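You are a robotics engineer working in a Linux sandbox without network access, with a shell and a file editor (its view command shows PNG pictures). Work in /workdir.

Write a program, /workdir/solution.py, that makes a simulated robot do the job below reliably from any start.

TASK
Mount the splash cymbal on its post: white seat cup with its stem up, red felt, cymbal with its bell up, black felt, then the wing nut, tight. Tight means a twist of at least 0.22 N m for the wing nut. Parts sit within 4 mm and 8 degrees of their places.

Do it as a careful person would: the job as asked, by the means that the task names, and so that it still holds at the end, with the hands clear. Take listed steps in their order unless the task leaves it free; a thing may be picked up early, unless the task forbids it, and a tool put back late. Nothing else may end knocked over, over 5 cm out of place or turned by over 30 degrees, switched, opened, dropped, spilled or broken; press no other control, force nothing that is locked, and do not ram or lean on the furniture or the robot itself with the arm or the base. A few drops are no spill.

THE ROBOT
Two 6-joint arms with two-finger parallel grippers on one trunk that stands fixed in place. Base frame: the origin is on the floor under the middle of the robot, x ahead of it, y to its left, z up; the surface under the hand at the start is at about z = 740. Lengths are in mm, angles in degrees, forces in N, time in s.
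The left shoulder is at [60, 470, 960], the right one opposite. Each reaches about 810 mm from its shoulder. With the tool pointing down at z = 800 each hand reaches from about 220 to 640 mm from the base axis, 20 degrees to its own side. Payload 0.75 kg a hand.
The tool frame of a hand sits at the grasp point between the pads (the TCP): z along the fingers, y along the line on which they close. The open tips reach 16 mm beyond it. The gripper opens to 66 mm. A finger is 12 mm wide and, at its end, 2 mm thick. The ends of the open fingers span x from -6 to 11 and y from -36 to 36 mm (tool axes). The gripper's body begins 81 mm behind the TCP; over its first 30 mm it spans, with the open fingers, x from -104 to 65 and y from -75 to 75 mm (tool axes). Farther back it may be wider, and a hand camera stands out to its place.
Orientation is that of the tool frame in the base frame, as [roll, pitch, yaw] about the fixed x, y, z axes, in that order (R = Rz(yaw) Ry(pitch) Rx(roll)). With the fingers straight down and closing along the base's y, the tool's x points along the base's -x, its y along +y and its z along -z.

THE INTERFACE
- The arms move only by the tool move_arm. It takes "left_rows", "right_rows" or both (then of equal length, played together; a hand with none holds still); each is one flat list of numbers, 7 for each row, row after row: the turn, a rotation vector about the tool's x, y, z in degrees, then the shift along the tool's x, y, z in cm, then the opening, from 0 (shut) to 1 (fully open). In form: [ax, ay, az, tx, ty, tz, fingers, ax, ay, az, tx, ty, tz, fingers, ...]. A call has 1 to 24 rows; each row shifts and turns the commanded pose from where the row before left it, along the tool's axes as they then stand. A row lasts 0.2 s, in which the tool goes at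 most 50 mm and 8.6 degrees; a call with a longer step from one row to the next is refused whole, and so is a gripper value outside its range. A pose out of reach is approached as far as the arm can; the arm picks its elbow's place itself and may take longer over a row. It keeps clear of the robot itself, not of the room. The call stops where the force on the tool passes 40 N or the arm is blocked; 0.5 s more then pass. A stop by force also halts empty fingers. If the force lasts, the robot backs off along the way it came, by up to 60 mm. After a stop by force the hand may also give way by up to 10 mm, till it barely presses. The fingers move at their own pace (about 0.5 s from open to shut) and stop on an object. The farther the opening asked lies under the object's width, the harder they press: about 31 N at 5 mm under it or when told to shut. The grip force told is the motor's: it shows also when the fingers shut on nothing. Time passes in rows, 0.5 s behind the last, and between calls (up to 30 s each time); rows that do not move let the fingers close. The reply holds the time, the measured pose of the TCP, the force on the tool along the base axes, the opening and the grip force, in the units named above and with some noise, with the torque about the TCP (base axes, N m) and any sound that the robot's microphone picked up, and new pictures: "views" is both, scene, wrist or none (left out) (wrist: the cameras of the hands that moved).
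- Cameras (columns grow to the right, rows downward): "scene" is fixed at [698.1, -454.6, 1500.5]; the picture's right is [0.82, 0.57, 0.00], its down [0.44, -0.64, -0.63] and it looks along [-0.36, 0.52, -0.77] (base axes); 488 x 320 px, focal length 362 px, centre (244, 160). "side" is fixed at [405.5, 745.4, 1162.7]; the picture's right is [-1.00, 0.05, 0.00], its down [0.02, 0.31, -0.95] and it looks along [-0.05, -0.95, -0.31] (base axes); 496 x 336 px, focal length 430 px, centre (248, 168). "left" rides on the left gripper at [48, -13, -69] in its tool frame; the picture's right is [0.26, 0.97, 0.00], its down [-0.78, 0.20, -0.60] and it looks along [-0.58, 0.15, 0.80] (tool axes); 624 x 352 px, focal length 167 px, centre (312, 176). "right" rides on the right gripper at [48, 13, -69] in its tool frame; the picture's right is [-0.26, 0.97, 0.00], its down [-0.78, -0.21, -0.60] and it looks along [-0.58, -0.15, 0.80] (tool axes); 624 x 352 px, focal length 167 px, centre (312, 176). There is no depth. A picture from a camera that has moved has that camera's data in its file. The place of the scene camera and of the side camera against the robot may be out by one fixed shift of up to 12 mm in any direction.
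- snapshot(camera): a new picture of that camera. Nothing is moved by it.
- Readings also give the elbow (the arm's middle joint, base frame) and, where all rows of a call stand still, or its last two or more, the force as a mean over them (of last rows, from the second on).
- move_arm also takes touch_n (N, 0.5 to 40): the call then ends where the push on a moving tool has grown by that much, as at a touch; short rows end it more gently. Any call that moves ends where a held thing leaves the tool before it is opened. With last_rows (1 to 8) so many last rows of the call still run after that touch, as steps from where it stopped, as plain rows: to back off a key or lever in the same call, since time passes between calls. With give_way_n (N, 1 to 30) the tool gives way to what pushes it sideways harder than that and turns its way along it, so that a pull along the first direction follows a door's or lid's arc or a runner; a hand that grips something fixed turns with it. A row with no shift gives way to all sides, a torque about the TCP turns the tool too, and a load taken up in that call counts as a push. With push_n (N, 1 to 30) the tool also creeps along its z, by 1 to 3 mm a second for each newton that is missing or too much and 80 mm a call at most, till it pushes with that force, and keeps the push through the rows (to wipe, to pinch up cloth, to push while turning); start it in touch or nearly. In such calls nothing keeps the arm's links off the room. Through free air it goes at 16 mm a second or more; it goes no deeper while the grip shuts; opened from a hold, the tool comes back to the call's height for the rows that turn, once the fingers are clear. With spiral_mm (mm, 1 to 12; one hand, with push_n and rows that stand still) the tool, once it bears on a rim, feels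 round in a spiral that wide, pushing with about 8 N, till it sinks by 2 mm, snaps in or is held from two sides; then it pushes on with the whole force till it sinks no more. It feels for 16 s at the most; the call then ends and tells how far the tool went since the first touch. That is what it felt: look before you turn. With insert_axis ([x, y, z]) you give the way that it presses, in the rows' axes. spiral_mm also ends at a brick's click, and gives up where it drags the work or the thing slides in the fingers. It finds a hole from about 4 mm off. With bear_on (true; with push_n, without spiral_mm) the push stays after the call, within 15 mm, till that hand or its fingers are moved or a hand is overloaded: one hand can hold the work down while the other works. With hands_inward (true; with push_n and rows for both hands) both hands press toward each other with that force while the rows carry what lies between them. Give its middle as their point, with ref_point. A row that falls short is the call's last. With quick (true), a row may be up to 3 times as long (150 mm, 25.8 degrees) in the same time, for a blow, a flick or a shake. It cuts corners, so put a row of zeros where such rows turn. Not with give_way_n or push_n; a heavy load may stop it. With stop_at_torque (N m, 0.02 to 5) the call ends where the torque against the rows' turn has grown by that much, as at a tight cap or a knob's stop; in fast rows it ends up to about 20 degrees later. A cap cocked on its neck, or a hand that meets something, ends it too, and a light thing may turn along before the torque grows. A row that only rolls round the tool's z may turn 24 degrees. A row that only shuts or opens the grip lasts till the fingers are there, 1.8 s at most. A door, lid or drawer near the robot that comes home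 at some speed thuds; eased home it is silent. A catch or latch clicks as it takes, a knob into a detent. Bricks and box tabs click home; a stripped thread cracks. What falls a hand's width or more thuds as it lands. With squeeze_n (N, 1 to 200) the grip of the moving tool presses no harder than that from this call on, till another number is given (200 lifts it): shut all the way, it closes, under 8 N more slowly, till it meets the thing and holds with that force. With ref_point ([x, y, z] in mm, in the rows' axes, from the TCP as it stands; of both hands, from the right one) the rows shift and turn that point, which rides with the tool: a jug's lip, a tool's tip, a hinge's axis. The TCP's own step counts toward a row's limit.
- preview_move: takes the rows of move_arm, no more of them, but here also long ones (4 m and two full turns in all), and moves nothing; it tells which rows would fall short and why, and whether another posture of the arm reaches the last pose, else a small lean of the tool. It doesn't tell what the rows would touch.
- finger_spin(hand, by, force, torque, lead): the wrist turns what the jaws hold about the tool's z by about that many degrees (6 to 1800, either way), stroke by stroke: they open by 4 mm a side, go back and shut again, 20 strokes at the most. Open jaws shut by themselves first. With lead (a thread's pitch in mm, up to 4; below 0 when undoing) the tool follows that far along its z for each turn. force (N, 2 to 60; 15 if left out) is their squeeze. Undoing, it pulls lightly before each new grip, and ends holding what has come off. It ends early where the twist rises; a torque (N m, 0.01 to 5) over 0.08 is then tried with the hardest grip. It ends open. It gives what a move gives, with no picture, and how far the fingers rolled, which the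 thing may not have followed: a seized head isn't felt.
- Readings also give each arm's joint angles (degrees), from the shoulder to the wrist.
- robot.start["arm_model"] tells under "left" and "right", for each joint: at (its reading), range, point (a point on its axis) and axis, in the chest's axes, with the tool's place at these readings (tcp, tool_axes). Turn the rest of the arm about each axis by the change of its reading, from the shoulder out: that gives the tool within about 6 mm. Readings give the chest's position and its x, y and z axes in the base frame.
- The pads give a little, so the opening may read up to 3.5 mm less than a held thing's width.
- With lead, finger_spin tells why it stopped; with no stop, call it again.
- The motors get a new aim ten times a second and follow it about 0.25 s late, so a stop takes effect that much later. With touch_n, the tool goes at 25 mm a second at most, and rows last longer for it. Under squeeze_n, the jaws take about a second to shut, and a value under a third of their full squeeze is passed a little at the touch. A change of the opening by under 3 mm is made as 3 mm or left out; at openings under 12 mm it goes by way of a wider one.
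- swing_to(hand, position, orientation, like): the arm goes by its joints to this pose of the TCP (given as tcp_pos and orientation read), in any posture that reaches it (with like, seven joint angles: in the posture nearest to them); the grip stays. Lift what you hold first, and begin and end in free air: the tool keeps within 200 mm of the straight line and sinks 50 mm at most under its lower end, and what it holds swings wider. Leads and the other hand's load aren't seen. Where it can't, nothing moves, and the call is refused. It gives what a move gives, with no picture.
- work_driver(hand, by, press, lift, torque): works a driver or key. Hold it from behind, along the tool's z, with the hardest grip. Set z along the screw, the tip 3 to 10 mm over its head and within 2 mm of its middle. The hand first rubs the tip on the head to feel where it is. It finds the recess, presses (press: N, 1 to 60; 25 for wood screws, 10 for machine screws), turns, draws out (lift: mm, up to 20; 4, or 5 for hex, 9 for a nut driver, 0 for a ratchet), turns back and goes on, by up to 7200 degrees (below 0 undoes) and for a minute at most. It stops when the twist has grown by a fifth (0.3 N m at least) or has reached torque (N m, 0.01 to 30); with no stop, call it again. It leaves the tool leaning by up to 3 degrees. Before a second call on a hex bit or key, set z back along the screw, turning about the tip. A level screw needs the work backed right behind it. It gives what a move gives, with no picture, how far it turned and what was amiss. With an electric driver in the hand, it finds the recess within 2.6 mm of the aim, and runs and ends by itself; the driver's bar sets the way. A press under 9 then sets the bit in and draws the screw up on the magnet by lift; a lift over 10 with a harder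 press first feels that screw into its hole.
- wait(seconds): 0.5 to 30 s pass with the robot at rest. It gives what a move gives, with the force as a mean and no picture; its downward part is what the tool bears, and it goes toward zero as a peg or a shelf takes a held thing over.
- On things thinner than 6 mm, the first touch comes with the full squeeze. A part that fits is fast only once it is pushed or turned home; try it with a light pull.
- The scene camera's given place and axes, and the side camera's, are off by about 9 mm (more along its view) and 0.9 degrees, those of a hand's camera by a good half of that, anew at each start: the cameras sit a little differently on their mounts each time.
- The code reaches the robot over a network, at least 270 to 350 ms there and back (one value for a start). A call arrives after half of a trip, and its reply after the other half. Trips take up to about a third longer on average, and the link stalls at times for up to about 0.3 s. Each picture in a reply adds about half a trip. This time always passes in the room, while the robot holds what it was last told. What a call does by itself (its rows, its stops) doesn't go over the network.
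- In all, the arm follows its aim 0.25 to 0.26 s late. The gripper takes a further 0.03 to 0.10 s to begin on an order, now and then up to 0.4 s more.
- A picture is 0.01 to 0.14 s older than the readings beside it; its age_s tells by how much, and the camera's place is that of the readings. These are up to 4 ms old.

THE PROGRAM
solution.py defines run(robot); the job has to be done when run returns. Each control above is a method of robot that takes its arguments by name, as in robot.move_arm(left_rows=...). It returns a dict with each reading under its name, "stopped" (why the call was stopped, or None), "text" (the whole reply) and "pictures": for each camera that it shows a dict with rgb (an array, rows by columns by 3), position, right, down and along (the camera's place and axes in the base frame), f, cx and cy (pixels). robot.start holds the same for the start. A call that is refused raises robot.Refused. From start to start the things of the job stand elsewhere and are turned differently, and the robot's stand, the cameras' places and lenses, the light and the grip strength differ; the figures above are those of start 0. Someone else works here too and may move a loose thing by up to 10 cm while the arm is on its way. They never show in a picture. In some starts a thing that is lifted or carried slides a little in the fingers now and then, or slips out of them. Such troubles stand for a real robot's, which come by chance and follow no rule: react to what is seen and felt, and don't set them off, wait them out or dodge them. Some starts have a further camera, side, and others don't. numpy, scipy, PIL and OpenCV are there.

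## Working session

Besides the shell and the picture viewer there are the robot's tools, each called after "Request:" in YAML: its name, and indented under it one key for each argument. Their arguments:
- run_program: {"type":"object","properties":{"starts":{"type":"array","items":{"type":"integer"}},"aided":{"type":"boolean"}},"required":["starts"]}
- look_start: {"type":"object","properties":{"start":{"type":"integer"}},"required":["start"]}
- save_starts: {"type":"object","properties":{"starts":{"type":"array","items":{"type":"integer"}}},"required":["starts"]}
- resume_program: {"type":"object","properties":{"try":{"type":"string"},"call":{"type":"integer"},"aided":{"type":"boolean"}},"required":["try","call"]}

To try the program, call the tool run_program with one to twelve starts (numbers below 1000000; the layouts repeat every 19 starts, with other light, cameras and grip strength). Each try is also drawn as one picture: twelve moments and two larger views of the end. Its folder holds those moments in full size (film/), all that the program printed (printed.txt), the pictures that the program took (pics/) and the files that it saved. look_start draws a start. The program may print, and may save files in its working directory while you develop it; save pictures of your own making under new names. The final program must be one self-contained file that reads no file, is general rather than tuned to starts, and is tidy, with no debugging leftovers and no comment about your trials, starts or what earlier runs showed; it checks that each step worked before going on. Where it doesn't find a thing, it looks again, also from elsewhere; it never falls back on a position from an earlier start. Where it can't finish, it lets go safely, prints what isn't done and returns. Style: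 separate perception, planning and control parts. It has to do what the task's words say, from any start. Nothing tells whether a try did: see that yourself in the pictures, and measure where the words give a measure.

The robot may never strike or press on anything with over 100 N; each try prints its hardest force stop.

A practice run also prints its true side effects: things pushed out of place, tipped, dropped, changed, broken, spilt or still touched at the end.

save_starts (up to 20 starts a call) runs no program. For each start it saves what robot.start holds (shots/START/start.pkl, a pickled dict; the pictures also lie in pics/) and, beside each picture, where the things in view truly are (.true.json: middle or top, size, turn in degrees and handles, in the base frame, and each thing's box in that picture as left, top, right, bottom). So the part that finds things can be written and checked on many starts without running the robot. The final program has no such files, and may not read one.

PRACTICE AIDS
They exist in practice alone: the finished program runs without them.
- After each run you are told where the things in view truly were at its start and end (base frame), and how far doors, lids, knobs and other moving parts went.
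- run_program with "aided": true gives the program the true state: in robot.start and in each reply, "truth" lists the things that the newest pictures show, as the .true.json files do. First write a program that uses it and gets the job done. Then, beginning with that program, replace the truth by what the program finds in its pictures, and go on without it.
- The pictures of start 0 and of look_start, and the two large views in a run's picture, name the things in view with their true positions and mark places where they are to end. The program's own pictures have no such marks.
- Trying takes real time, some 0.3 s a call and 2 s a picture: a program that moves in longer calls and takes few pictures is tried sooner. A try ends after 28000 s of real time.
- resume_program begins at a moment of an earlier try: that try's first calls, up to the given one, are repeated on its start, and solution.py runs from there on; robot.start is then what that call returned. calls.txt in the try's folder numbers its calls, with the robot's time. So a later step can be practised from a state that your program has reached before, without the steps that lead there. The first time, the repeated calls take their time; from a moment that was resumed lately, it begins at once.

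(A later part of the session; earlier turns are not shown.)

View /workdir/v/scene_a.png

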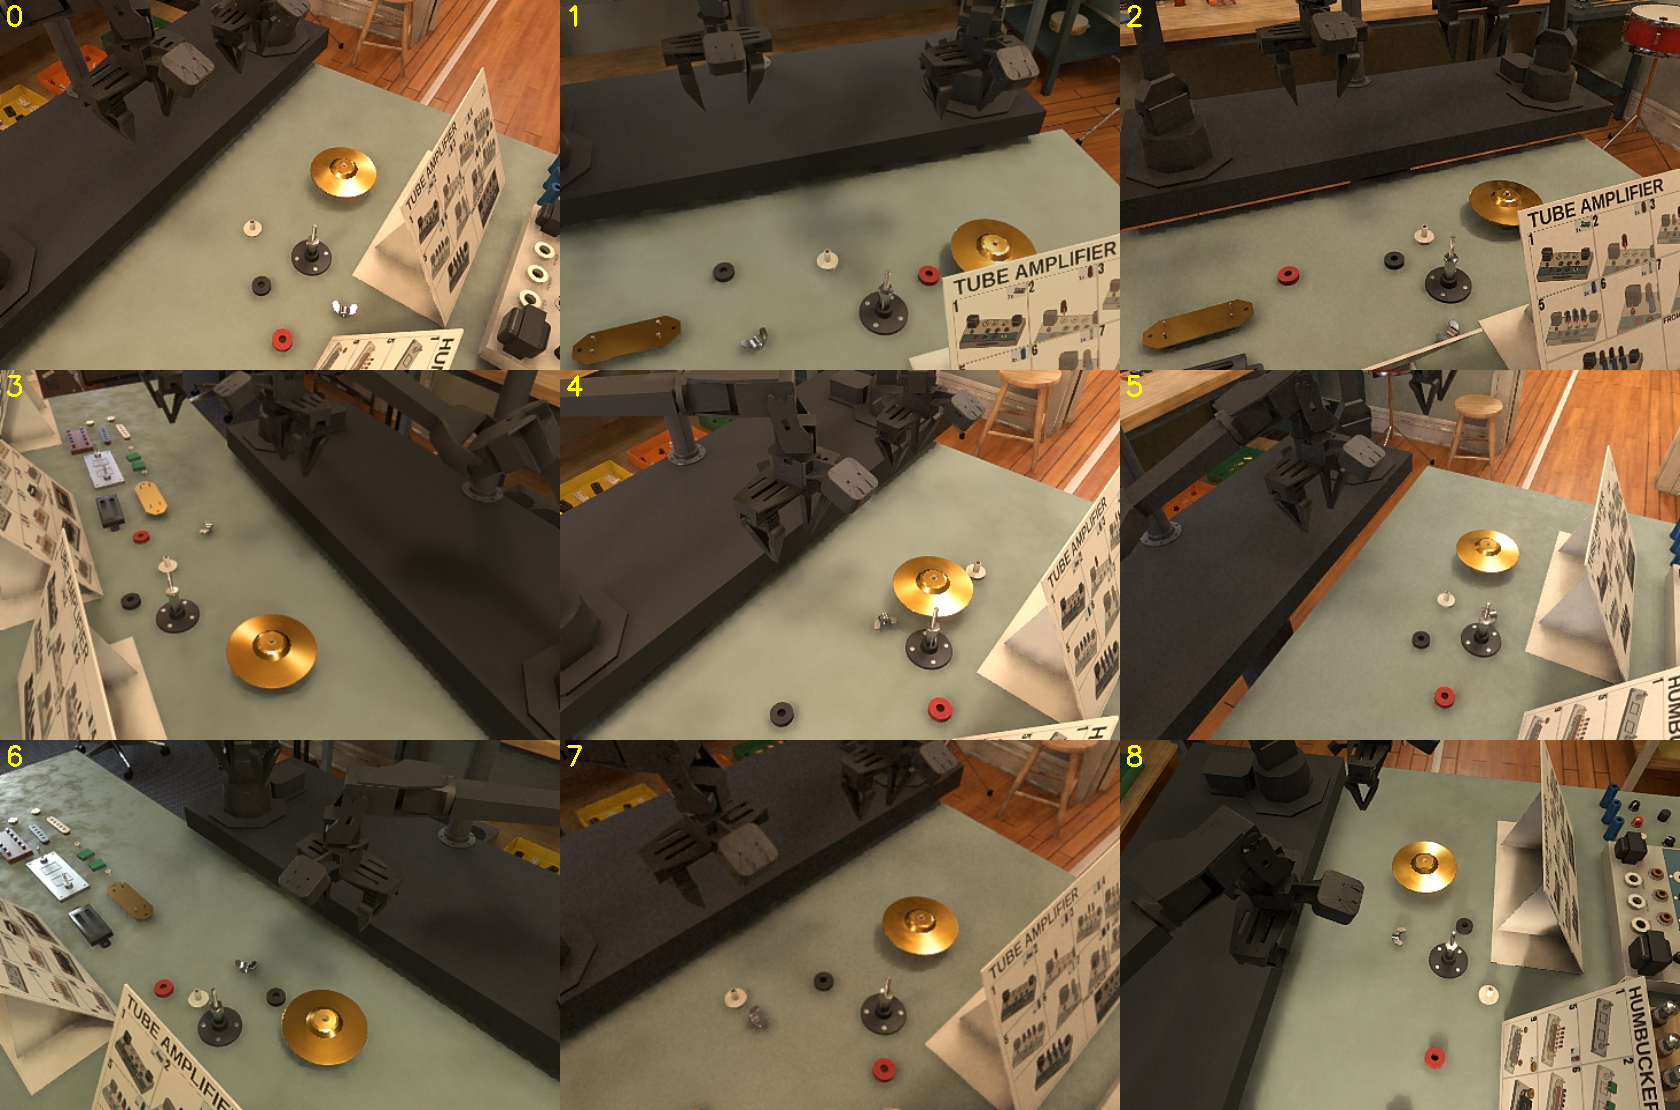

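View /workdir/v/scene_b.png

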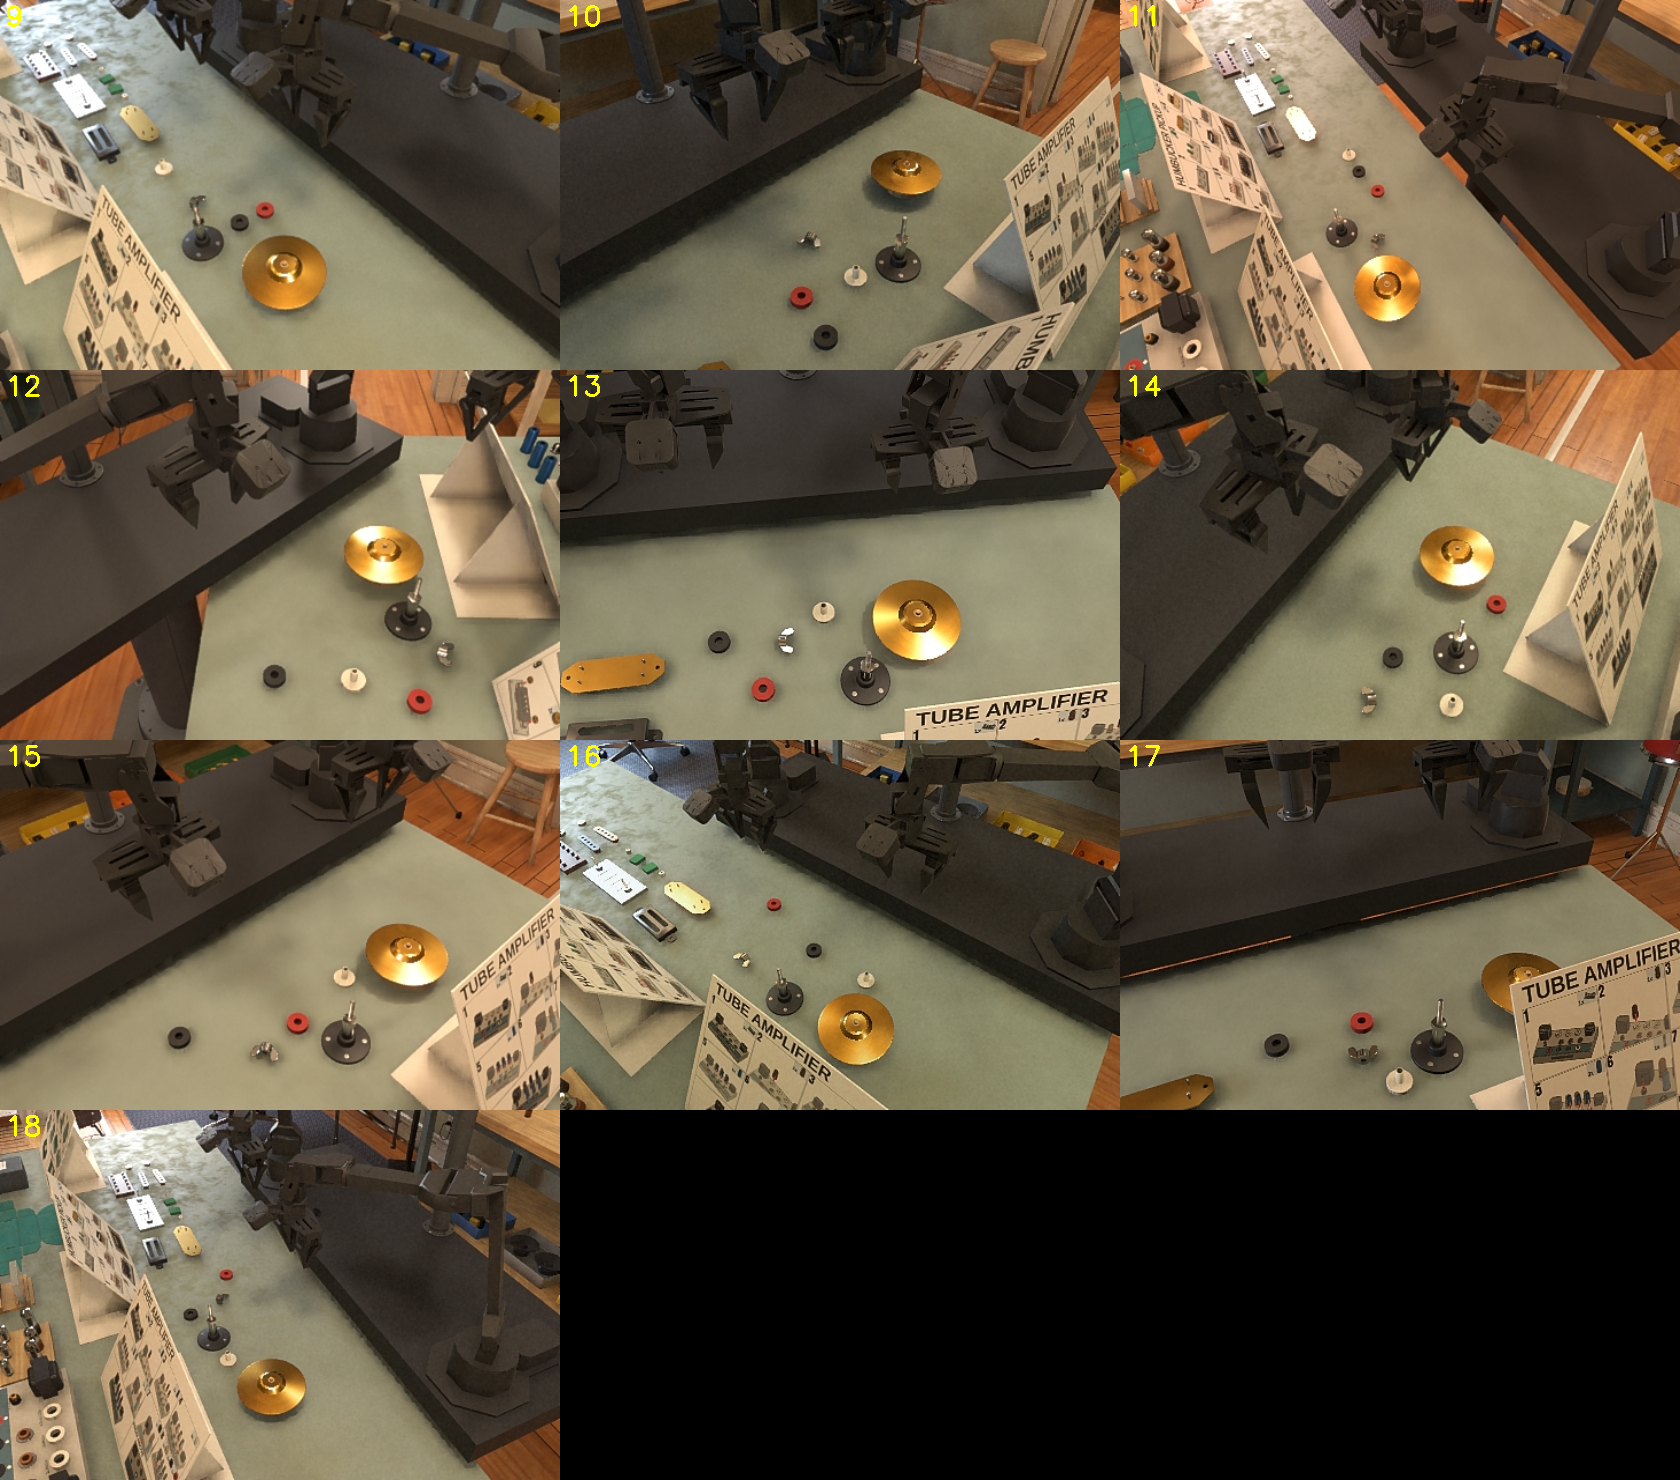

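```bash
cd /workdir; python3 -c "
import pickle, numpy as np, cv2
ims=[]
for s in (0,2,3,6,7,11,13,16,18):
    d=pickle.load(open(f'shots/{s}/start.pkl','rb'))
    p=d['pictures']['side']
    im=p['rgb'][:,:,::-1].copy()
    X=np.array([480,20,780])-p['position']
    u=p['cx']+p['f']*X@p['right']/(X@p['along']); v=p['cy']+p['f']*X@p['down']/(X@p['along'])
    M=np.array([[3,0,280-3*u],[0,3,220-3*v]])
    im=cv2.warpAffine(im,M,(560,440),flags=cv2.INTER_CUBIC)
    cv2.putText(im,str(s),(5,25),0,0.9,(0,255,255),2)
    ims.append(im)
cv2.imwrite(f'v/side.png',np.vstack([np.hstack(ims[i:i+3]) for i in range(0,len(ims),3)]))
"
```

```text
(no output)
```

View /workdir/v/side.png

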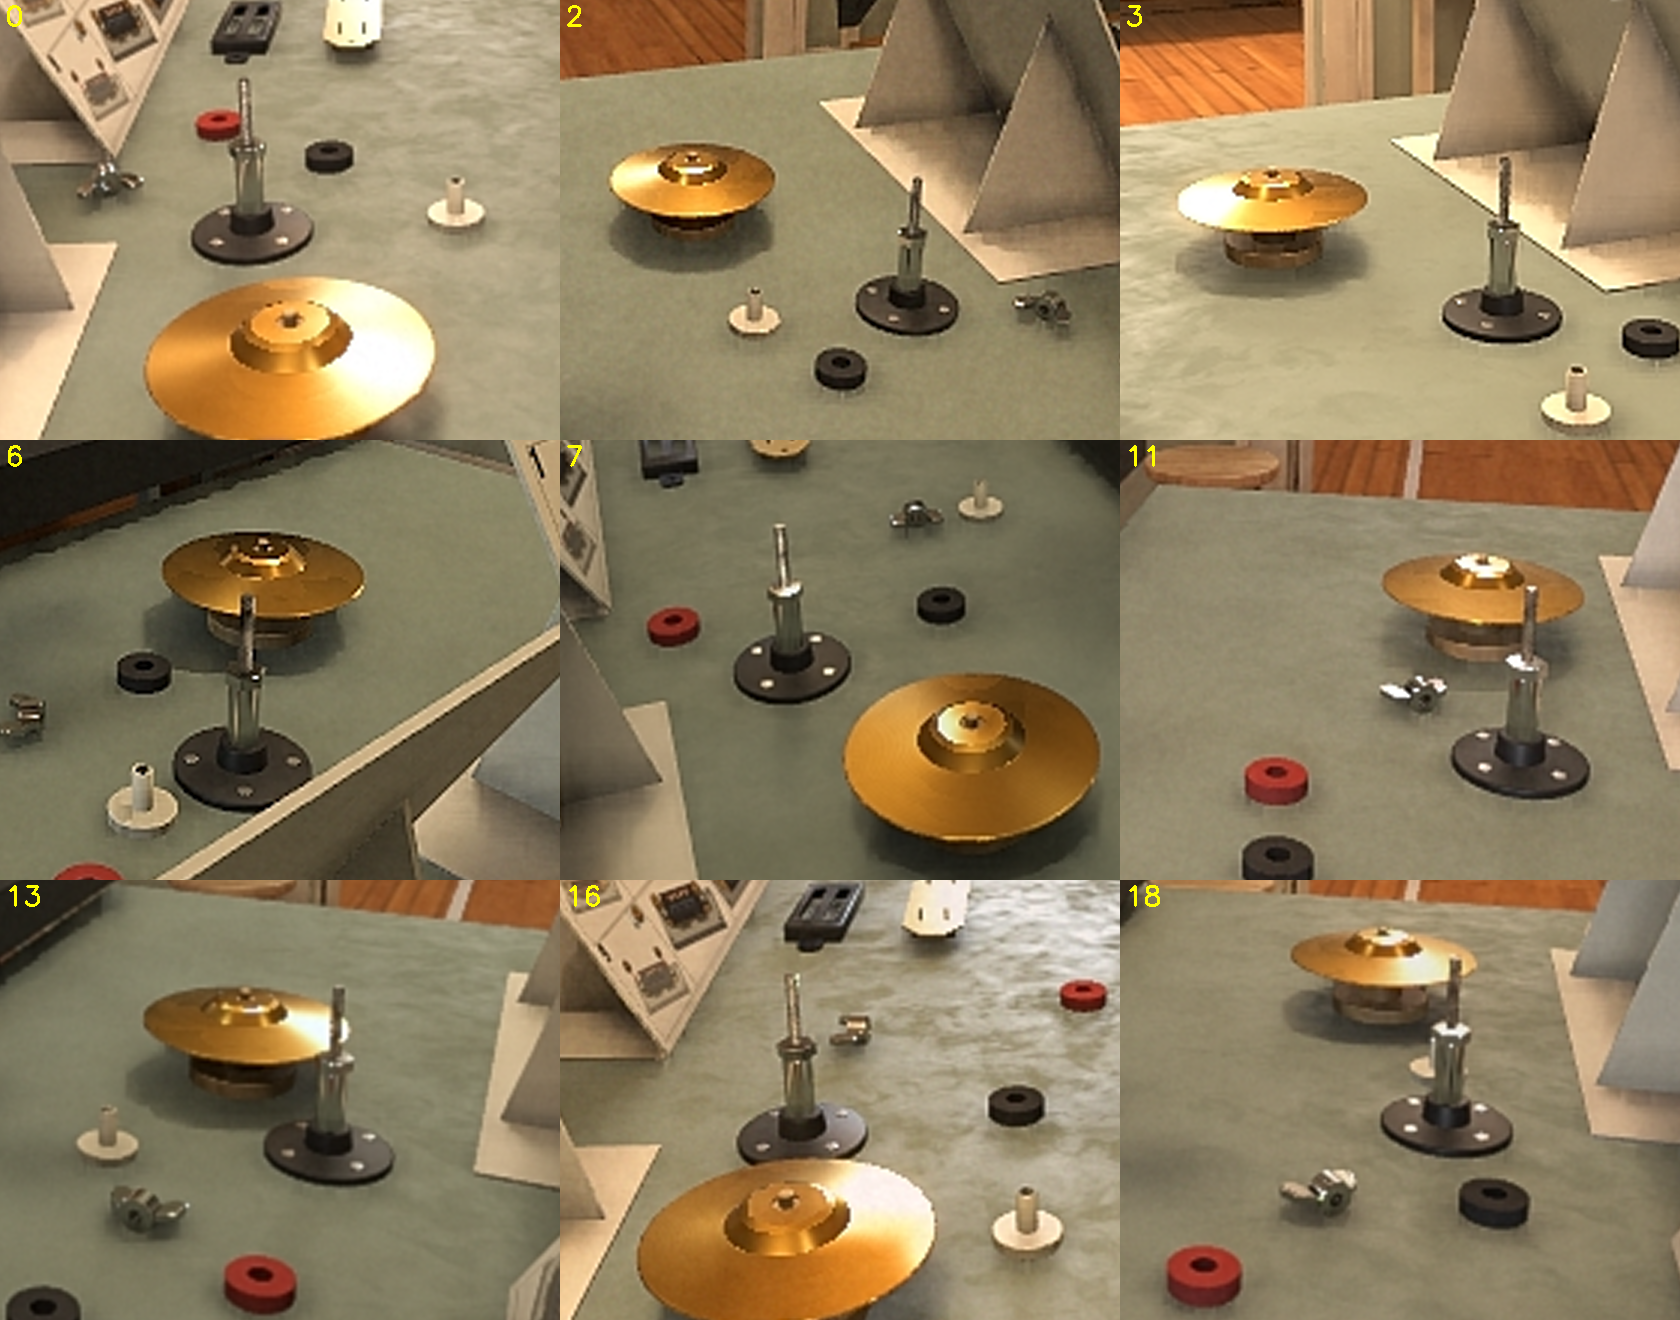

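```bash
cd /workdir; cat > postpos.py <<'E'
import pickle, json, numpy as np, glob, cv2
def topview(p,z,x0=200,x1=750,y0=-450,y1=450,res=1.0):
    xs=np.arange(x1,x0,-res); ys=np.arange(y1,y0,-res)
    X,Y=np.meshgrid(xs,ys,indexing='ij')
    P=np.stack([X,Y,np.full_like(X,z)],-1)-p['position']
    d=P@p['along']
    u=p['cx']+p['f']*(P@p['right'])/d-0.5; v=p['cy']+p['f']*(P@p['down'])/d-0.5
    return cv2.remap(p['rgb'],u.astype(np.float32),v.astype(np.float32),cv2.INTER_LINEAR),xs,ys
if __name__=='__main__':
  out={}
  ims=[]
  for s in range(19):
    d=pickle.load(open(f'shots/{s}/start.pkl','rb'))
    im,xs,ys=topview(d['pictures']['scene'],745.)
    g=im.astype(np.float32)[:,:,1]
    k=np.zeros((131,131),np.float32); r=np.hypot(*np.mgrid[-65:66,-65:66])
    k[r<40]=-1/(r<40).sum(); k[(r>48)&(r<62)]=1/((r>48)&(r<62)).sum()
    sc=cv2.filter2D(np.log(g+20),-1,k); sc[xs<350]=0; sc[xs>640]=0; sc[:,ys<-200]=0; sc[:,ys>300]=0
    i,j=np.unravel_index(sc.argmax(),sc.shape)
    x,y=xs[i],ys[j]
    print(s,x,y,'L',round(np.hypot(x-60,y-470)),'R',round(np.hypot(x-60,y+470)))
    out[s]=(x,y)
    im=im[:,:,::-1].copy(); cv2.circle(im,(j,i),45,(0,255,255),1)
    cv2.circle(im,(int(450-470),int(750-60)),596,(255,255,0),1);cv2.circle(im,(int(450+470),int(750-60)),596,(255,0,255),1)
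    cv2.putText(im,str(s),(5,45),0,1.6,(0,255,255),3)
    ims.append(cv2.resize(im,(450,275),interpolation=cv2.INTER_AREA))
  ims.append(ims[0]*0)
  cv2.imwrite(f'v/top.png',np.vstack([np.hstack(ims[i:i+4]) for i in range(0,len(ims),4)]))
  json.dump(out,open('posts.json','w'))
E
python3 postpos.py
```

```text
0 509.0 -68.0 L 701 R 603
1 535.0 104.0 L 600 R 745
2 505.0 -62.0 L 694 R 604
3 532.0 -47.0 L 700 R 634
4 514.0 -64.0 L 701 R 609
5 568.0 112.0 L 621 R 773
6 502.0 -35.0 L 671 R 620
7 489.0 -59.0 L 681 R 594
8 501.0 114.0 L 567 R 732
9 512.0 -49.0 L 688 R 618
10 496.0 37.0 L 614 R 669
11 556.0 15.0 L 673 R 694
12 489.0 256.0 L 479 R 843
13 638.0 103.0 L 685 R 814
14 621.0 -200.0 L 874 R 623
15 500.0 47.0 L 610 R 679
16 512.0 9.0 L 646 R 659
17 511.0 37.0 L 625 R 679
18 527.0 82.0 L 607 R 723
```

View /workdir/v/top.png

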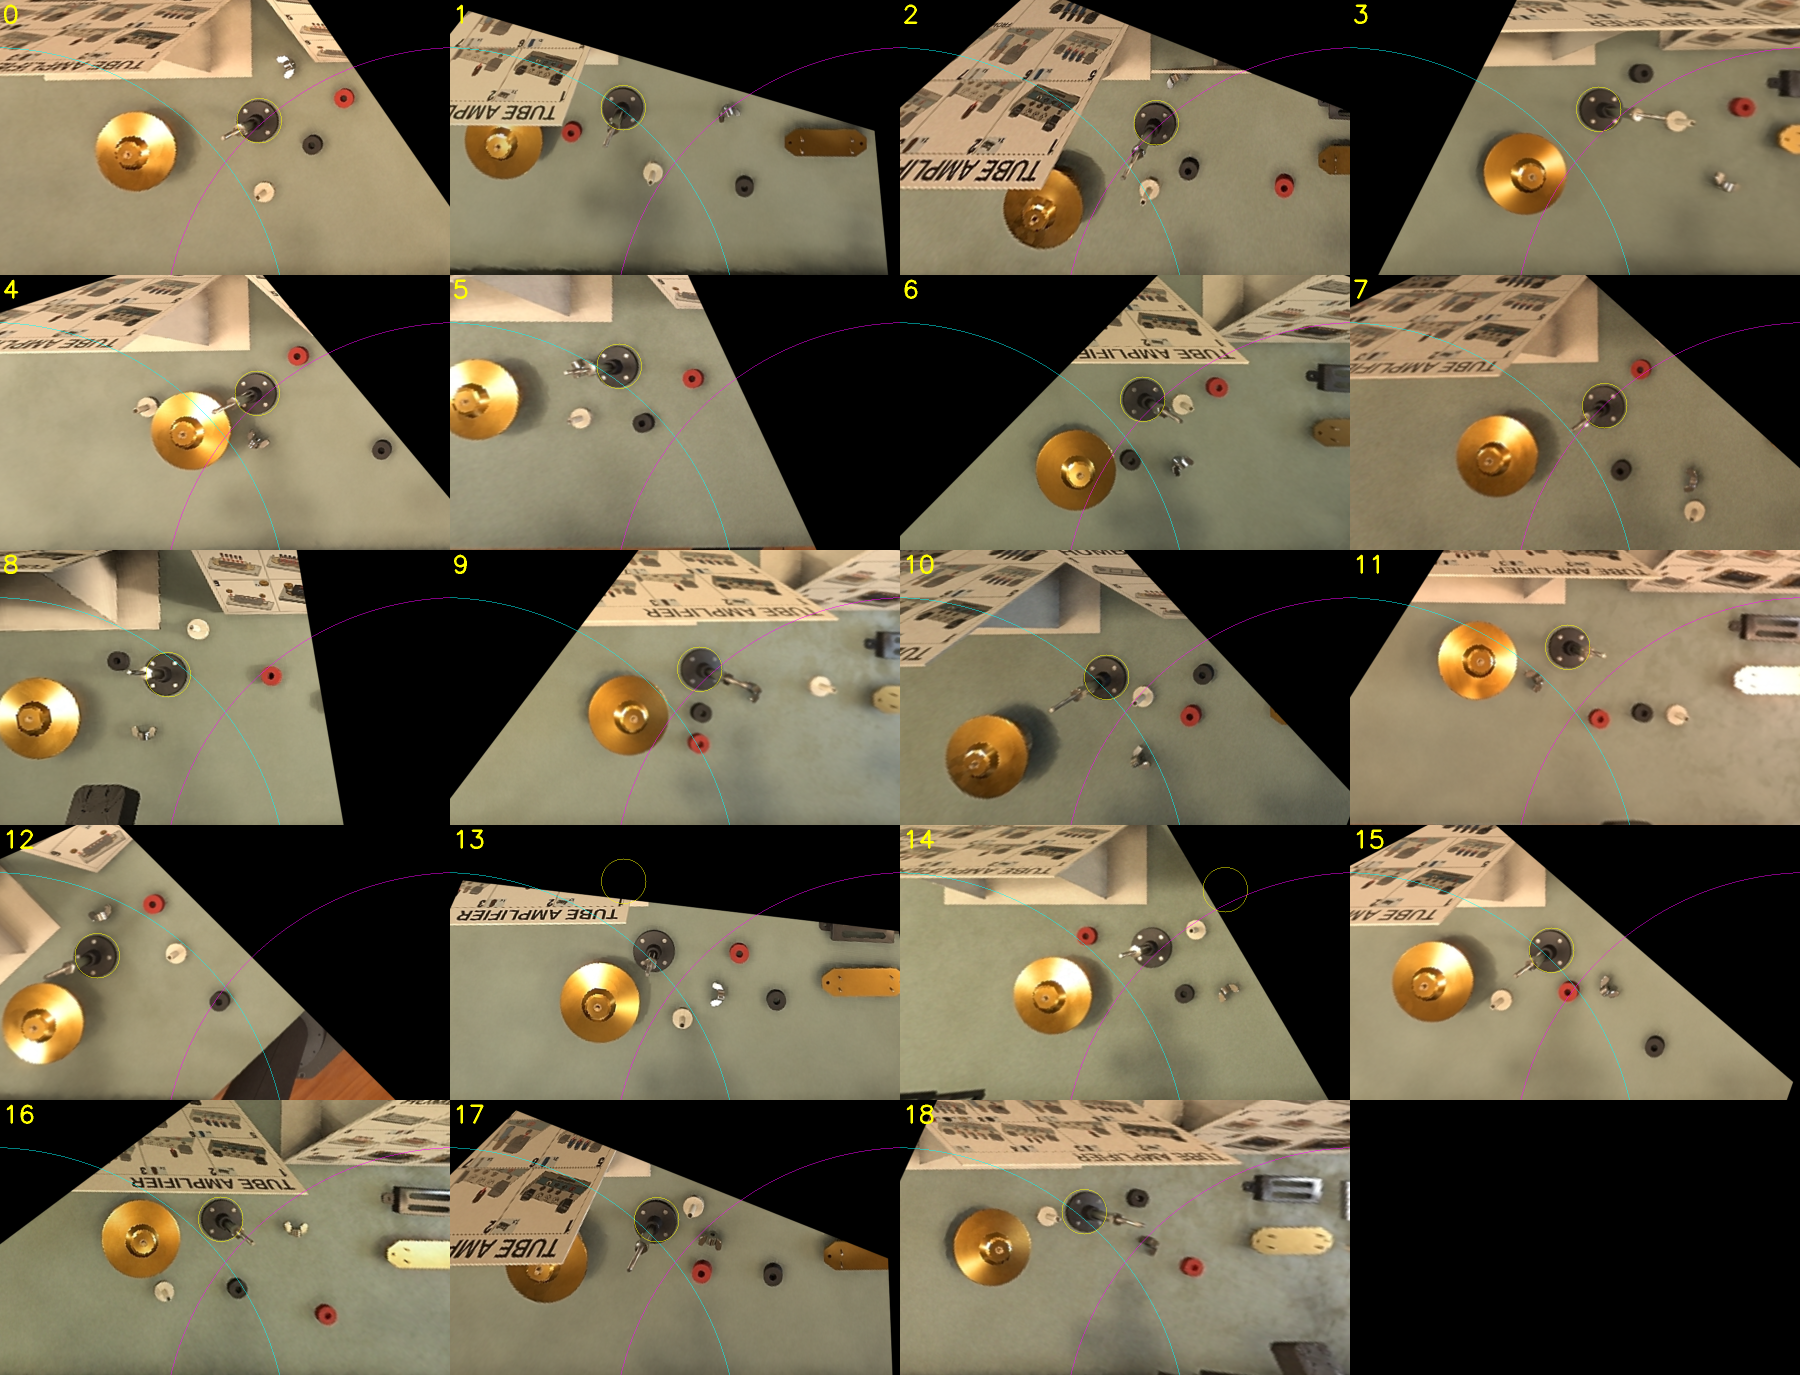

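```bash
cd /workdir; cat > solution.py <<'E'
import os, sys, time, pickle, numpy as np
from scipy.spatial.transform import Rotation as Rot
def run(robot):
    print(os.getcwd(), os.listdir('.'), __file__, sys.version)
    print([a for a in dir(robot) if not a.startswith('_')])
    print(robot.start.keys())
    print(robot.start.get('truth'))
    def show(tag,r):
        print('---',tag); print(r['text']); print({k:type(v).__name__ for k,v in r.items()})
    r=robot.move_arm(right_rows=[0,0,0,-3,0,0,1]*3,views='none'); show('a',r)
    r=robot.move_arm(right_rows=[0,0,0,0,0,0,1]*3,views='none'); print(r['t'],r['right_tcp_pos'],r['right_orientation'])
    r=robot.move_arm(right_rows=[0,0,0,0,0,0,1]*3,views='none'); print(r['t'],r['right_tcp_pos'],r['right_orientation'])
    r=robot.move_arm(right_rows=[0,0,0,0,0,4,1]*4,views='wrist'); print(r['t'],r['right_tcp_pos'],r['right_orientation'])
    for i in range(6):
        r=robot.move_arm(right_rows=[0,0,0,-0.1,0,0,1],views='none'); print(r['t'],r['right_tcp_pos'],r['right_orientation'],r['right_contact_force'])
    for i in range(6):
        r=robot.move_arm(right_rows=[0,0,0,0.1,0,0,1],views='none'); print(r['t'],r['right_tcp_pos'],r['right_orientation'],r['right_contact_force'])
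    for i in range(6):
        r=robot.move_arm(right_rows=[0,0,0,0,0,-0.2,1],views='none'); print(r['t'],r['right_tcp_pos'],r['right_orientation'],r['right_contact_force'])
    for i in range(6):
        r=robot.move_arm(right_rows=[0,0,0,0,0,0.2,1],views='none'); print(r['t'],r['right_tcp_pos'],r['right_orientation'],r['right_contact_force'])
    r=robot.preview_move(right_rows=[0,0,0,-30,0,0,1]); show('preview',r)
    r=robot.snapshot(camera='right'); show('snap',r)
    r=robot.move_arm(right_rows=[0,0,0,0,0,0,0]*2,views='wrist'); show('shut',r)
    r=robot.move_arm(right_rows=[0,0,0,0,0,0,0.5]*2,views='both'); show('half',r)
    r=robot.wait(seconds=1); show('wait',r)
    r=robot.swing_to(hand='right',position=[420,-150,950],orientation=[180,0,225]); show('swing',r)
    r=robot.snapshot(camera='right')
    open('hello.txt','w').write('x')
E
```

```text
(no output)
```

Request:
run_program:
  starts: [0]
  aided: true

```text
start 0: the program ran to its end; ended at 40 s after 35 calls; force stops 0; side effects: none; picture: runs/002_start0/film.png
truly, at the start (base frame, mm): seat cup middle [368.0, -63.0, 756.0], turned -102.0 degrees; red cymbal felt middle [554.0, -228.0, 746.0], turned -51.0 degrees; splash cymbal middle [466.0, 162.0, 794.0], turned -100.0 degrees; black cymbal felt middle [462.0, -162.0, 746.0], turned 18.0 degrees; wing nut middle [621.0, -116.0, 750.0], turned -157.0 degrees; cymbal rest middle [466.0, 162.0, 775.0], turned -100.0 degrees
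truly, at the end (base frame, mm): seat cup middle [368.0, -63.0, 756.0], turned -102.0 degrees; red cymbal felt middle [554.0, -228.0, 746.0], turned -51.0 degrees; splash cymbal middle [466.0, 162.0, 794.0], turned -100.0 degrees; black cymbal felt middle [462.0, -162.0, 746.0], turned 18.0 degrees; wing nut middle [621.0, -116.0, 750.0], turned -157.0 degrees; cymbal rest middle [466.0, 162.0, 775.0], turned -100.0 degrees; brass base plate middle [450.0, -465.0, 761.0], turned -90.0 degrees; pickup cover middle [555.0, -465.0, 748.0], turned -93.0 degrees; pickup leaflet middle [724.0, -380.0, 873.0], turned -90.0 degrees; amplifier leaflet middle [696.0, 170.0, 873.0], turned 90.0 degrees
t_ft_torque: [-0.02, 0.0, 0.01]
left_opening: 65.9
left_grip_force: 0.1
left_joint angles: [60.8, 18.8, 0.0, 63.6, -0.1, 98.2, 60.6]
left_elbow: [135.2, 336.2, 1224.9]
right_tcp_pos: [392.3, -185.8, 952.3]
right_orientation: [-179.4, -0.6, -179.8]
right_contact_force: [-0.3, -1.4, -1.1]
right_mean force: [-0.43, -0.64, -0.54]
right_ft_torque: [0.11, -0.03, 0.0]
right_opening: 33.1
right_grip_force: 0.0
right_joint angles: [40.6, 18.0, 0.0, 86.5, 0.0, 76.4, 40.3]
right_elbow: [173.0, -373.0, 1227.0]
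chest position: [-0.0, -0.1, 960.0]
chest axes: [[1.0, 0.0, 0.0], [0.0, 1.0, 0.0], [0.0, 0.0, 1.0]]
{'stopped': 'NoneType', 'text': 'str', 't': 'float', 'left_tcp_pos': 'list', 'left_orientation': 'list', 'left_contact_force': 'list', 'left_mean force': 'list', 'left_ft_torque': 'list', 'left_opening': 'float', 'left_grip_force': 'float', 'left_joint angles': 'list', 'left_elbow': 'list', 'right_tcp_pos': 'list', 'right_orientation': 'list', 'right_contact_force': 'list', 'right_mean force': 'list', 'right_ft_torque': 'list', 'right_opening': 'float', 'right_grip_force': 'float', 'right_joint angles': 'list', 'right_elbow': 'list', 'chest position': 'list', 'chest axes': 'list', 'truth': 'list', 'pictures': 'dict'}
--- swing
t: 39.0
left_tcp_pos: [279.3, 79.1, 1064.4]
left_orientation: [179.4, -0.2, 179.9]
left_contact_force: [-0.8, -0.1, -0.5]
left_ft_torque: [0.03, 0.02, 0.03]
left_opening: 65.9
left_grip_force: 0.1
left_joint angles: [60.8, 18.8, 0.0, 63.6, -0.1, 98.2, 60.6]
left_elbow: [135.2, 336.2, 1224.9]
right_tcp_pos: [418.2, -152.9, 943.5]
right_orientation: [-180.0, -0.9, -135.5]
right_contact_force: [-3.5, -4.3, -0.8]
right_ft_torque: [0.06, -0.07, 0.01]
right_opening: 33.1
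right_grip_force: 0.0
right_joint angles: [41.5, 26.5, 0.0, 74.7, -0.1, 79.6, -3.0]
right_elbow: [200.1, -346.0, 1201.9]
chest position: [-0.0, -0.1, 960.0]
chest axes: [[1.0, 0.0, 0.0], [0.0, 1.0, 0.0], [0.0, 0.0, 1.0]]
{'stopped': 'NoneType', 'text': 'str', 't': 'float', 'left_tcp_pos': 'list', 'left_orientation': 'list', 'left_contact_force': 'list', 'left_ft_torque': 'list', 'left_opening': 'float', 'left_grip_force': 'float', 'left_joint angles': 'list', 'left_elbow': 'list', 'right_tcp_pos': 'list', 'right_orientation': 'list', 'right_contact_force': 'list', 'right_ft_torque': 'list', 'right_opening': 'float', 'right_grip_force': 'float', 'right_joint angles': 'list', 'right_elbow': 'list', 'chest position': 'list', 'chest axes': 'list', 'truth': 'list', 'pictures': 'dict'}
```

```bash
cd /workdir; ls -R runs/002_start0 | head -60; cat runs/002_start0/calls.txt | cut -c1-200 | head -8; grep -v -E '^(left_|chest|right_(elbow|grip|ft))' runs/002_start0/printed.txt | cut -c1-420 | head -90
```

```text
runs/002_start0:
calls.txt
film
film.png
hello.txt
pics
printed.txt
solution.py

runs/002_start0/film:
00_0s.png
01_6s.png
02_6s.png
03_11s.png
04_16s.png
05_22s.png
06_22s.png
07_27s.png
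08_34s.png
09_35s.png
10_35s.png
11_40s.png

runs/002_start0/pics:
000_left.json
000_left.png
000_right.json
000_right.png
000_scene.json
000_scene.png
000_side.json
000_side.png
004_right.json
004_right.png
035_right.json
035_right.png
036_right.json
036_right.png
038_right.json
038_right.png
038_scene.json
038_scene.png
041_right.json
041_right.png
1 1.3 s move_arm
2 2.7 s move_arm
3 4.2 s move_arm
4 5.8 s move_arm
5 7.0 s move_arm
6 8.1 s move_arm
7 9.1 s move_arm
8 10.1 s move_arm
/workdir/runs/002_start0 ['.link', 'solution.py', 'printed.txt', 'pics'] solution.py 3.13.15 (main, Aug  5 2026, 12:25:43) [GCC 15.3.0]
['Refused', 'start']
dict_keys(['stopped', 'text', 't', 'left_tcp_pos', 'left_orientation', 'left_contact_force', 'left_ft_torque', 'left_opening', 'left_grip_force', 'left_joint angles', 'left_elbow', 'right_tcp_pos', 'right_orientation', 'right_contact_force', 'right_ft_torque', 'right_opening', 'right_grip_force', 'right_joint angles', 'right_elbow', 'chest position', 'chest axes', 'truth', 'pictures', 'arm_model'])
[{'name': 'seat cup', 'centre': [368.0, -63.0, 756.0], 'size': [40.0, 38.0, 32.0], 'yaw': -102.0, 'tilt': 0, 'foot_top_z': [740.0, 772.0]}, {'name': 'red cymbal felt', 'centre': [554.0, -228.0, 746.0], 'size': [38.0, 36.0, 12.0], 'yaw': -51.0, 'tilt': 0, 'foot_top_z': [740.0, 752.0]}, {'name': 'splash cymbal', 'centre': [466.0, 162.0, 794.0], 'size': [152.0, 152.0, 20.0], 'yaw': -100.0, 'tilt': 0, 'foot_top_z': [784.
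--- a
t: 1.3
right_tcp_pos: [390.6, -187.1, 1115.1]
right_orientation: [-179.9, -0.3, 179.9]
right_contact_force: [-4.6, -4.0, -4.9]
right_opening: 65.9
right_joint angles: [40.5, 18.0, 0.0, 55.0, 0.1, 107.3, 40.6]
right joints allow a turn about the tool's z of: [130.0, -210.0]
{'stopped': 'NoneType', 'text': 'str', 't': 'float', 'left_tcp_pos': 'list', 'left_orientation': 'list', 'left_contact_force': 'list', 'left_ft_torque': 'list', 'left_opening': 'float', 'left_grip_force': 'float', 'left_joint angles': 'list', 'left_elbow': 'list', 'right_tcp_pos': 'list', 'right_orientation': 'list', 'right_contact_force': 'list', 'right_ft_torque': 'list', 'right_opening': 'float', 'right_grip_force
2.7 [391.7, -186.7, 1115.6] [-179.9, -0.3, 179.9]
4.2 [391.9, -186.7, 1115.8] [180.0, -0.2, 179.9]
5.8 [393.5, -185.7, 956.3] [-179.7, -0.6, 179.9]
7.0 [393.2, -186.0, 955.2] [-179.7, -0.6, 179.9] [0.0, 1.1, 1.5]
8.1 [393.2, -186.0, 955.1] [-179.7, -0.6, 179.9] [-0.8, -0.5, 0.7]
9.1 [393.4, -186.1, 955.1] [-179.7, -0.6, -179.9] [-0.7, -0.3, 0.8]
10.1 [393.7, -186.3, 955.1] [-179.7, -0.5, -179.9] [-3.0, -2.7, 0.1]
11.2 [394.0, -186.4, 955.1] [-179.8, -0.5, -179.9] [-2.7, -1.8, -0.6]
12.2 [395.2, -185.6, 955.4] [-179.8, -0.4, -179.9] [-4.0, -4.4, -1.7]
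13.2 [395.4, -185.4, 955.6] [-179.9, -0.4, -179.9] [-1.8, -2.0, -0.1]
14.3 [395.5, -185.4, 955.6] [-179.9, -0.4, -180.0] [-1.6, 0.5, 0.0]
15.3 [395.5, -185.5, 955.5] [-179.9, -0.4, -180.0] [-0.2, 0.0, 0.8]
16.3 [395.3, -185.6, 955.1] [-179.8, -0.4, -180.0] [2.1, 1.3, 1.1]
17.4 [394.6, -185.2, 954.8] [-179.8, -0.4, -179.9] [2.1, 1.8, 1.3]
18.4 [394.3, -185.4, 954.4] [-179.7, -0.5, -179.9] [2.3, 1.5, 2.2]
19.4 [393.2, -185.4, 953.6] [-179.6, -0.6, -179.9] [2.1, 1.8, 2.0]
20.5 [392.8, -185.5, 953.6] [-179.5, -0.7, -179.9] [0.4, 0.2, -0.2]
21.5 [391.6, -186.3, 953.7] [-179.3, -1.0, -179.9] [-0.3, -1.1, -1.7]
22.5 [391.0, -186.8, 953.9] [-179.1, -1.2, -179.9] [-1.0, -0.8, -0.6]
23.6 [390.6, -187.1, 954.3] [-179.0, -1.3, -179.9] [-1.6, -1.6, -1.8]
24.6 [390.2, -187.5, 955.1] [-178.9, -1.5, -179.9] [-2.3, -1.4, -2.6]
25.6 [390.5, -187.5, 956.0] [-178.9, -1.4, -179.9] [-1.7, -1.5, -2.2]
26.7 [390.8, -187.2, 956.3] [-179.0, -1.3, -179.9] [-0.6, -0.2, -0.8]
27.7 [391.6, -186.2, 956.2] [-179.2, -1.0, -179.9] [1.2, 0.3, 0.2]
28.7 [392.4, -185.6, 956.2] [-179.4, -0.8, -179.9] [2.3, 2.0, 0.7]
29.8 [392.7, -185.4, 955.3] [-179.6, -0.7, -179.9] [2.9, 2.0, 2.0]
30.8 [392.2, -185.6, 953.2] [-179.5, -0.7, -179.9] [2.1, 1.2, 1.4]
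--- preview
right hand would fall short: row 1 (row 1: the arm is stretched; short by 136.0 mm and 0.0 degrees; no clear posture reaches the last pose from here)
{'stopped': 'NoneType', 'text': 'str', 'right hand would fall short': 'str', 'truth': 'list', 'pictures': 'dict'}
--- snap
taken
{'stopped': 'NoneType', 'text': 'str', 'taken': 'str', 'truth': 'list', 'pictures': 'dict'}
--- shut
t: 33.6
right_tcp_pos: [392.6, -185.8, 952.2]
right_orientation: [-179.5, -0.5, -179.9]
right_contact_force: [-0.2, -0.1, -0.7]
right_mean force: [1.19, 0.91, 0.77]
right_opening: 0.0
right_joint angles: [40.5, 18.0, 0.0, 86.5, 0.0, 76.3, 40.3]
right joints allow a turn about the tool's z of: [130.0, -210.0]
{'stopped': 'NoneType', 'text': 'str', 't': 'float', 'left_tcp_pos': 'list', 'left_orientation': 'list', 'left_contact_force': 'list', 'left_mean force': 'list', 'left_ft_torque': 'list', 'left_opening': 'float', 'left_grip_force': 'float', 'left_joint angles': 'list', 'left_elbow': 'list', 'right_tcp_pos': 'list', 'right_orientation': 'list', 'right_contact_force': 'list', 'right_mean force': 'list', 'right_ft_torqu
--- half
t: 35.2
right_tcp_pos: [392.4, -185.9, 952.3]
right_orientation: [-179.5, -0.6, -179.8]
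right_contact_force: [0.1, -1.0, 0.3]
right_mean force: [-0.29, -0.77, -0.56]
right_opening: 33.1
right_joint angles: [40.5, 18.0, 0.0, 86.5, 0.0, 76.3, 40.3]
right joints allow a turn about the tool's z of: [130.0, -210.0]
{'stopped': 'NoneType', 'text': 'str', 't': 'float', 'left_tcp_pos': 'list', 'left_orientation': 'list', 'left_contact_force': 'list', 'left_mean force': 'list', 'left_ft_torque': 'list', 'left_opening': 'float', 'left_grip_force': 'float', 'left_joint angles': 'list', 'left_elbow': 'list', 'right_tcp_pos': 'list', 'right_orientation': 'list', 'right_contact_force': 'list', 'right_mean force': 'list', 'right_ft_torqu
--- wait
t: 37.4
right_tcp_pos: [392.3, -185.8, 952.3]
right_orientation: [-179.4, -0.6, -179.8]
right_contact_force: [-0.3, -1.4, -1.1]
right_mean force: [-0.43, -0.64, -0.54]
right_opening: 33.1
right_joint angles: [40.6, 18.0, 0.0, 86.5, 0.0, 76.4, 40.3]
{'stopped': 'NoneType', 'text': 'str', 't': 'float', 'left_tcp_pos': 'list', 'left_orientation': 'list', 'left_contact_force': 'list', 'left_mean force': 'list', 'left_ft_torque': 'list', 'left_opening': 'float', 'left_grip_force': 'float', 'left_joint angles': 'list', 'left_elbow': 'list', 'right_tcp_pos': 'list', 'right_orientation': 'list', 'right_contact_force': 'list', 'right_mean force': 'list', 'right_ft_torqu
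--- swing
t: 39.0
right_tcp_pos: [418.2, -152.9, 943.5]
right_orientation: [-180.0, -0.9, -135.5]
right_contact_force: [-3.5, -4.3, -0.8]
right_opening: 33.1
right_joint angles: [41.5, 26.5, 0.0, 74.7, -0.1, 79.6, -3.0]
{'stopped': 'NoneType', 'text': 'str', 't': 'float', 'left_tcp_pos': 'list', 'left_orientation': 'list', 'left_contact_force': 'list', 'left_ft_torque': 'list', 'left_opening': 'float', 'left_grip_force': 'float', 'left_joint angles': 'list', 'left_elbow': 'list', 'right_tcp_pos': 'list', 'right_orientation': 'list', 'right_contact_force': 'list', 'right_ft_torque': 'list', 'right_opening': 'float', 'right_grip_force
```

```bash
cd /workdir; python3 -c "
import cv2,numpy as np
fs=['035_right','036_right','038_right','041_right']
ims=[cv2.resize(cv2.imread(f'runs/002_start0/pics/{f}.png'),None,fx=1.5,fy=1.5,interpolation=cv2.INTER_CUBIC) for f in fs]
cv2.imwrite('v/a.png',np.vstack([np.hstack(ims[:2]),np.hstack(ims[2:])]))
print(cv2.imread('runs/002_start0/film/11_40s.png').shape)
"
```

```text
(400, 640, 3)
```

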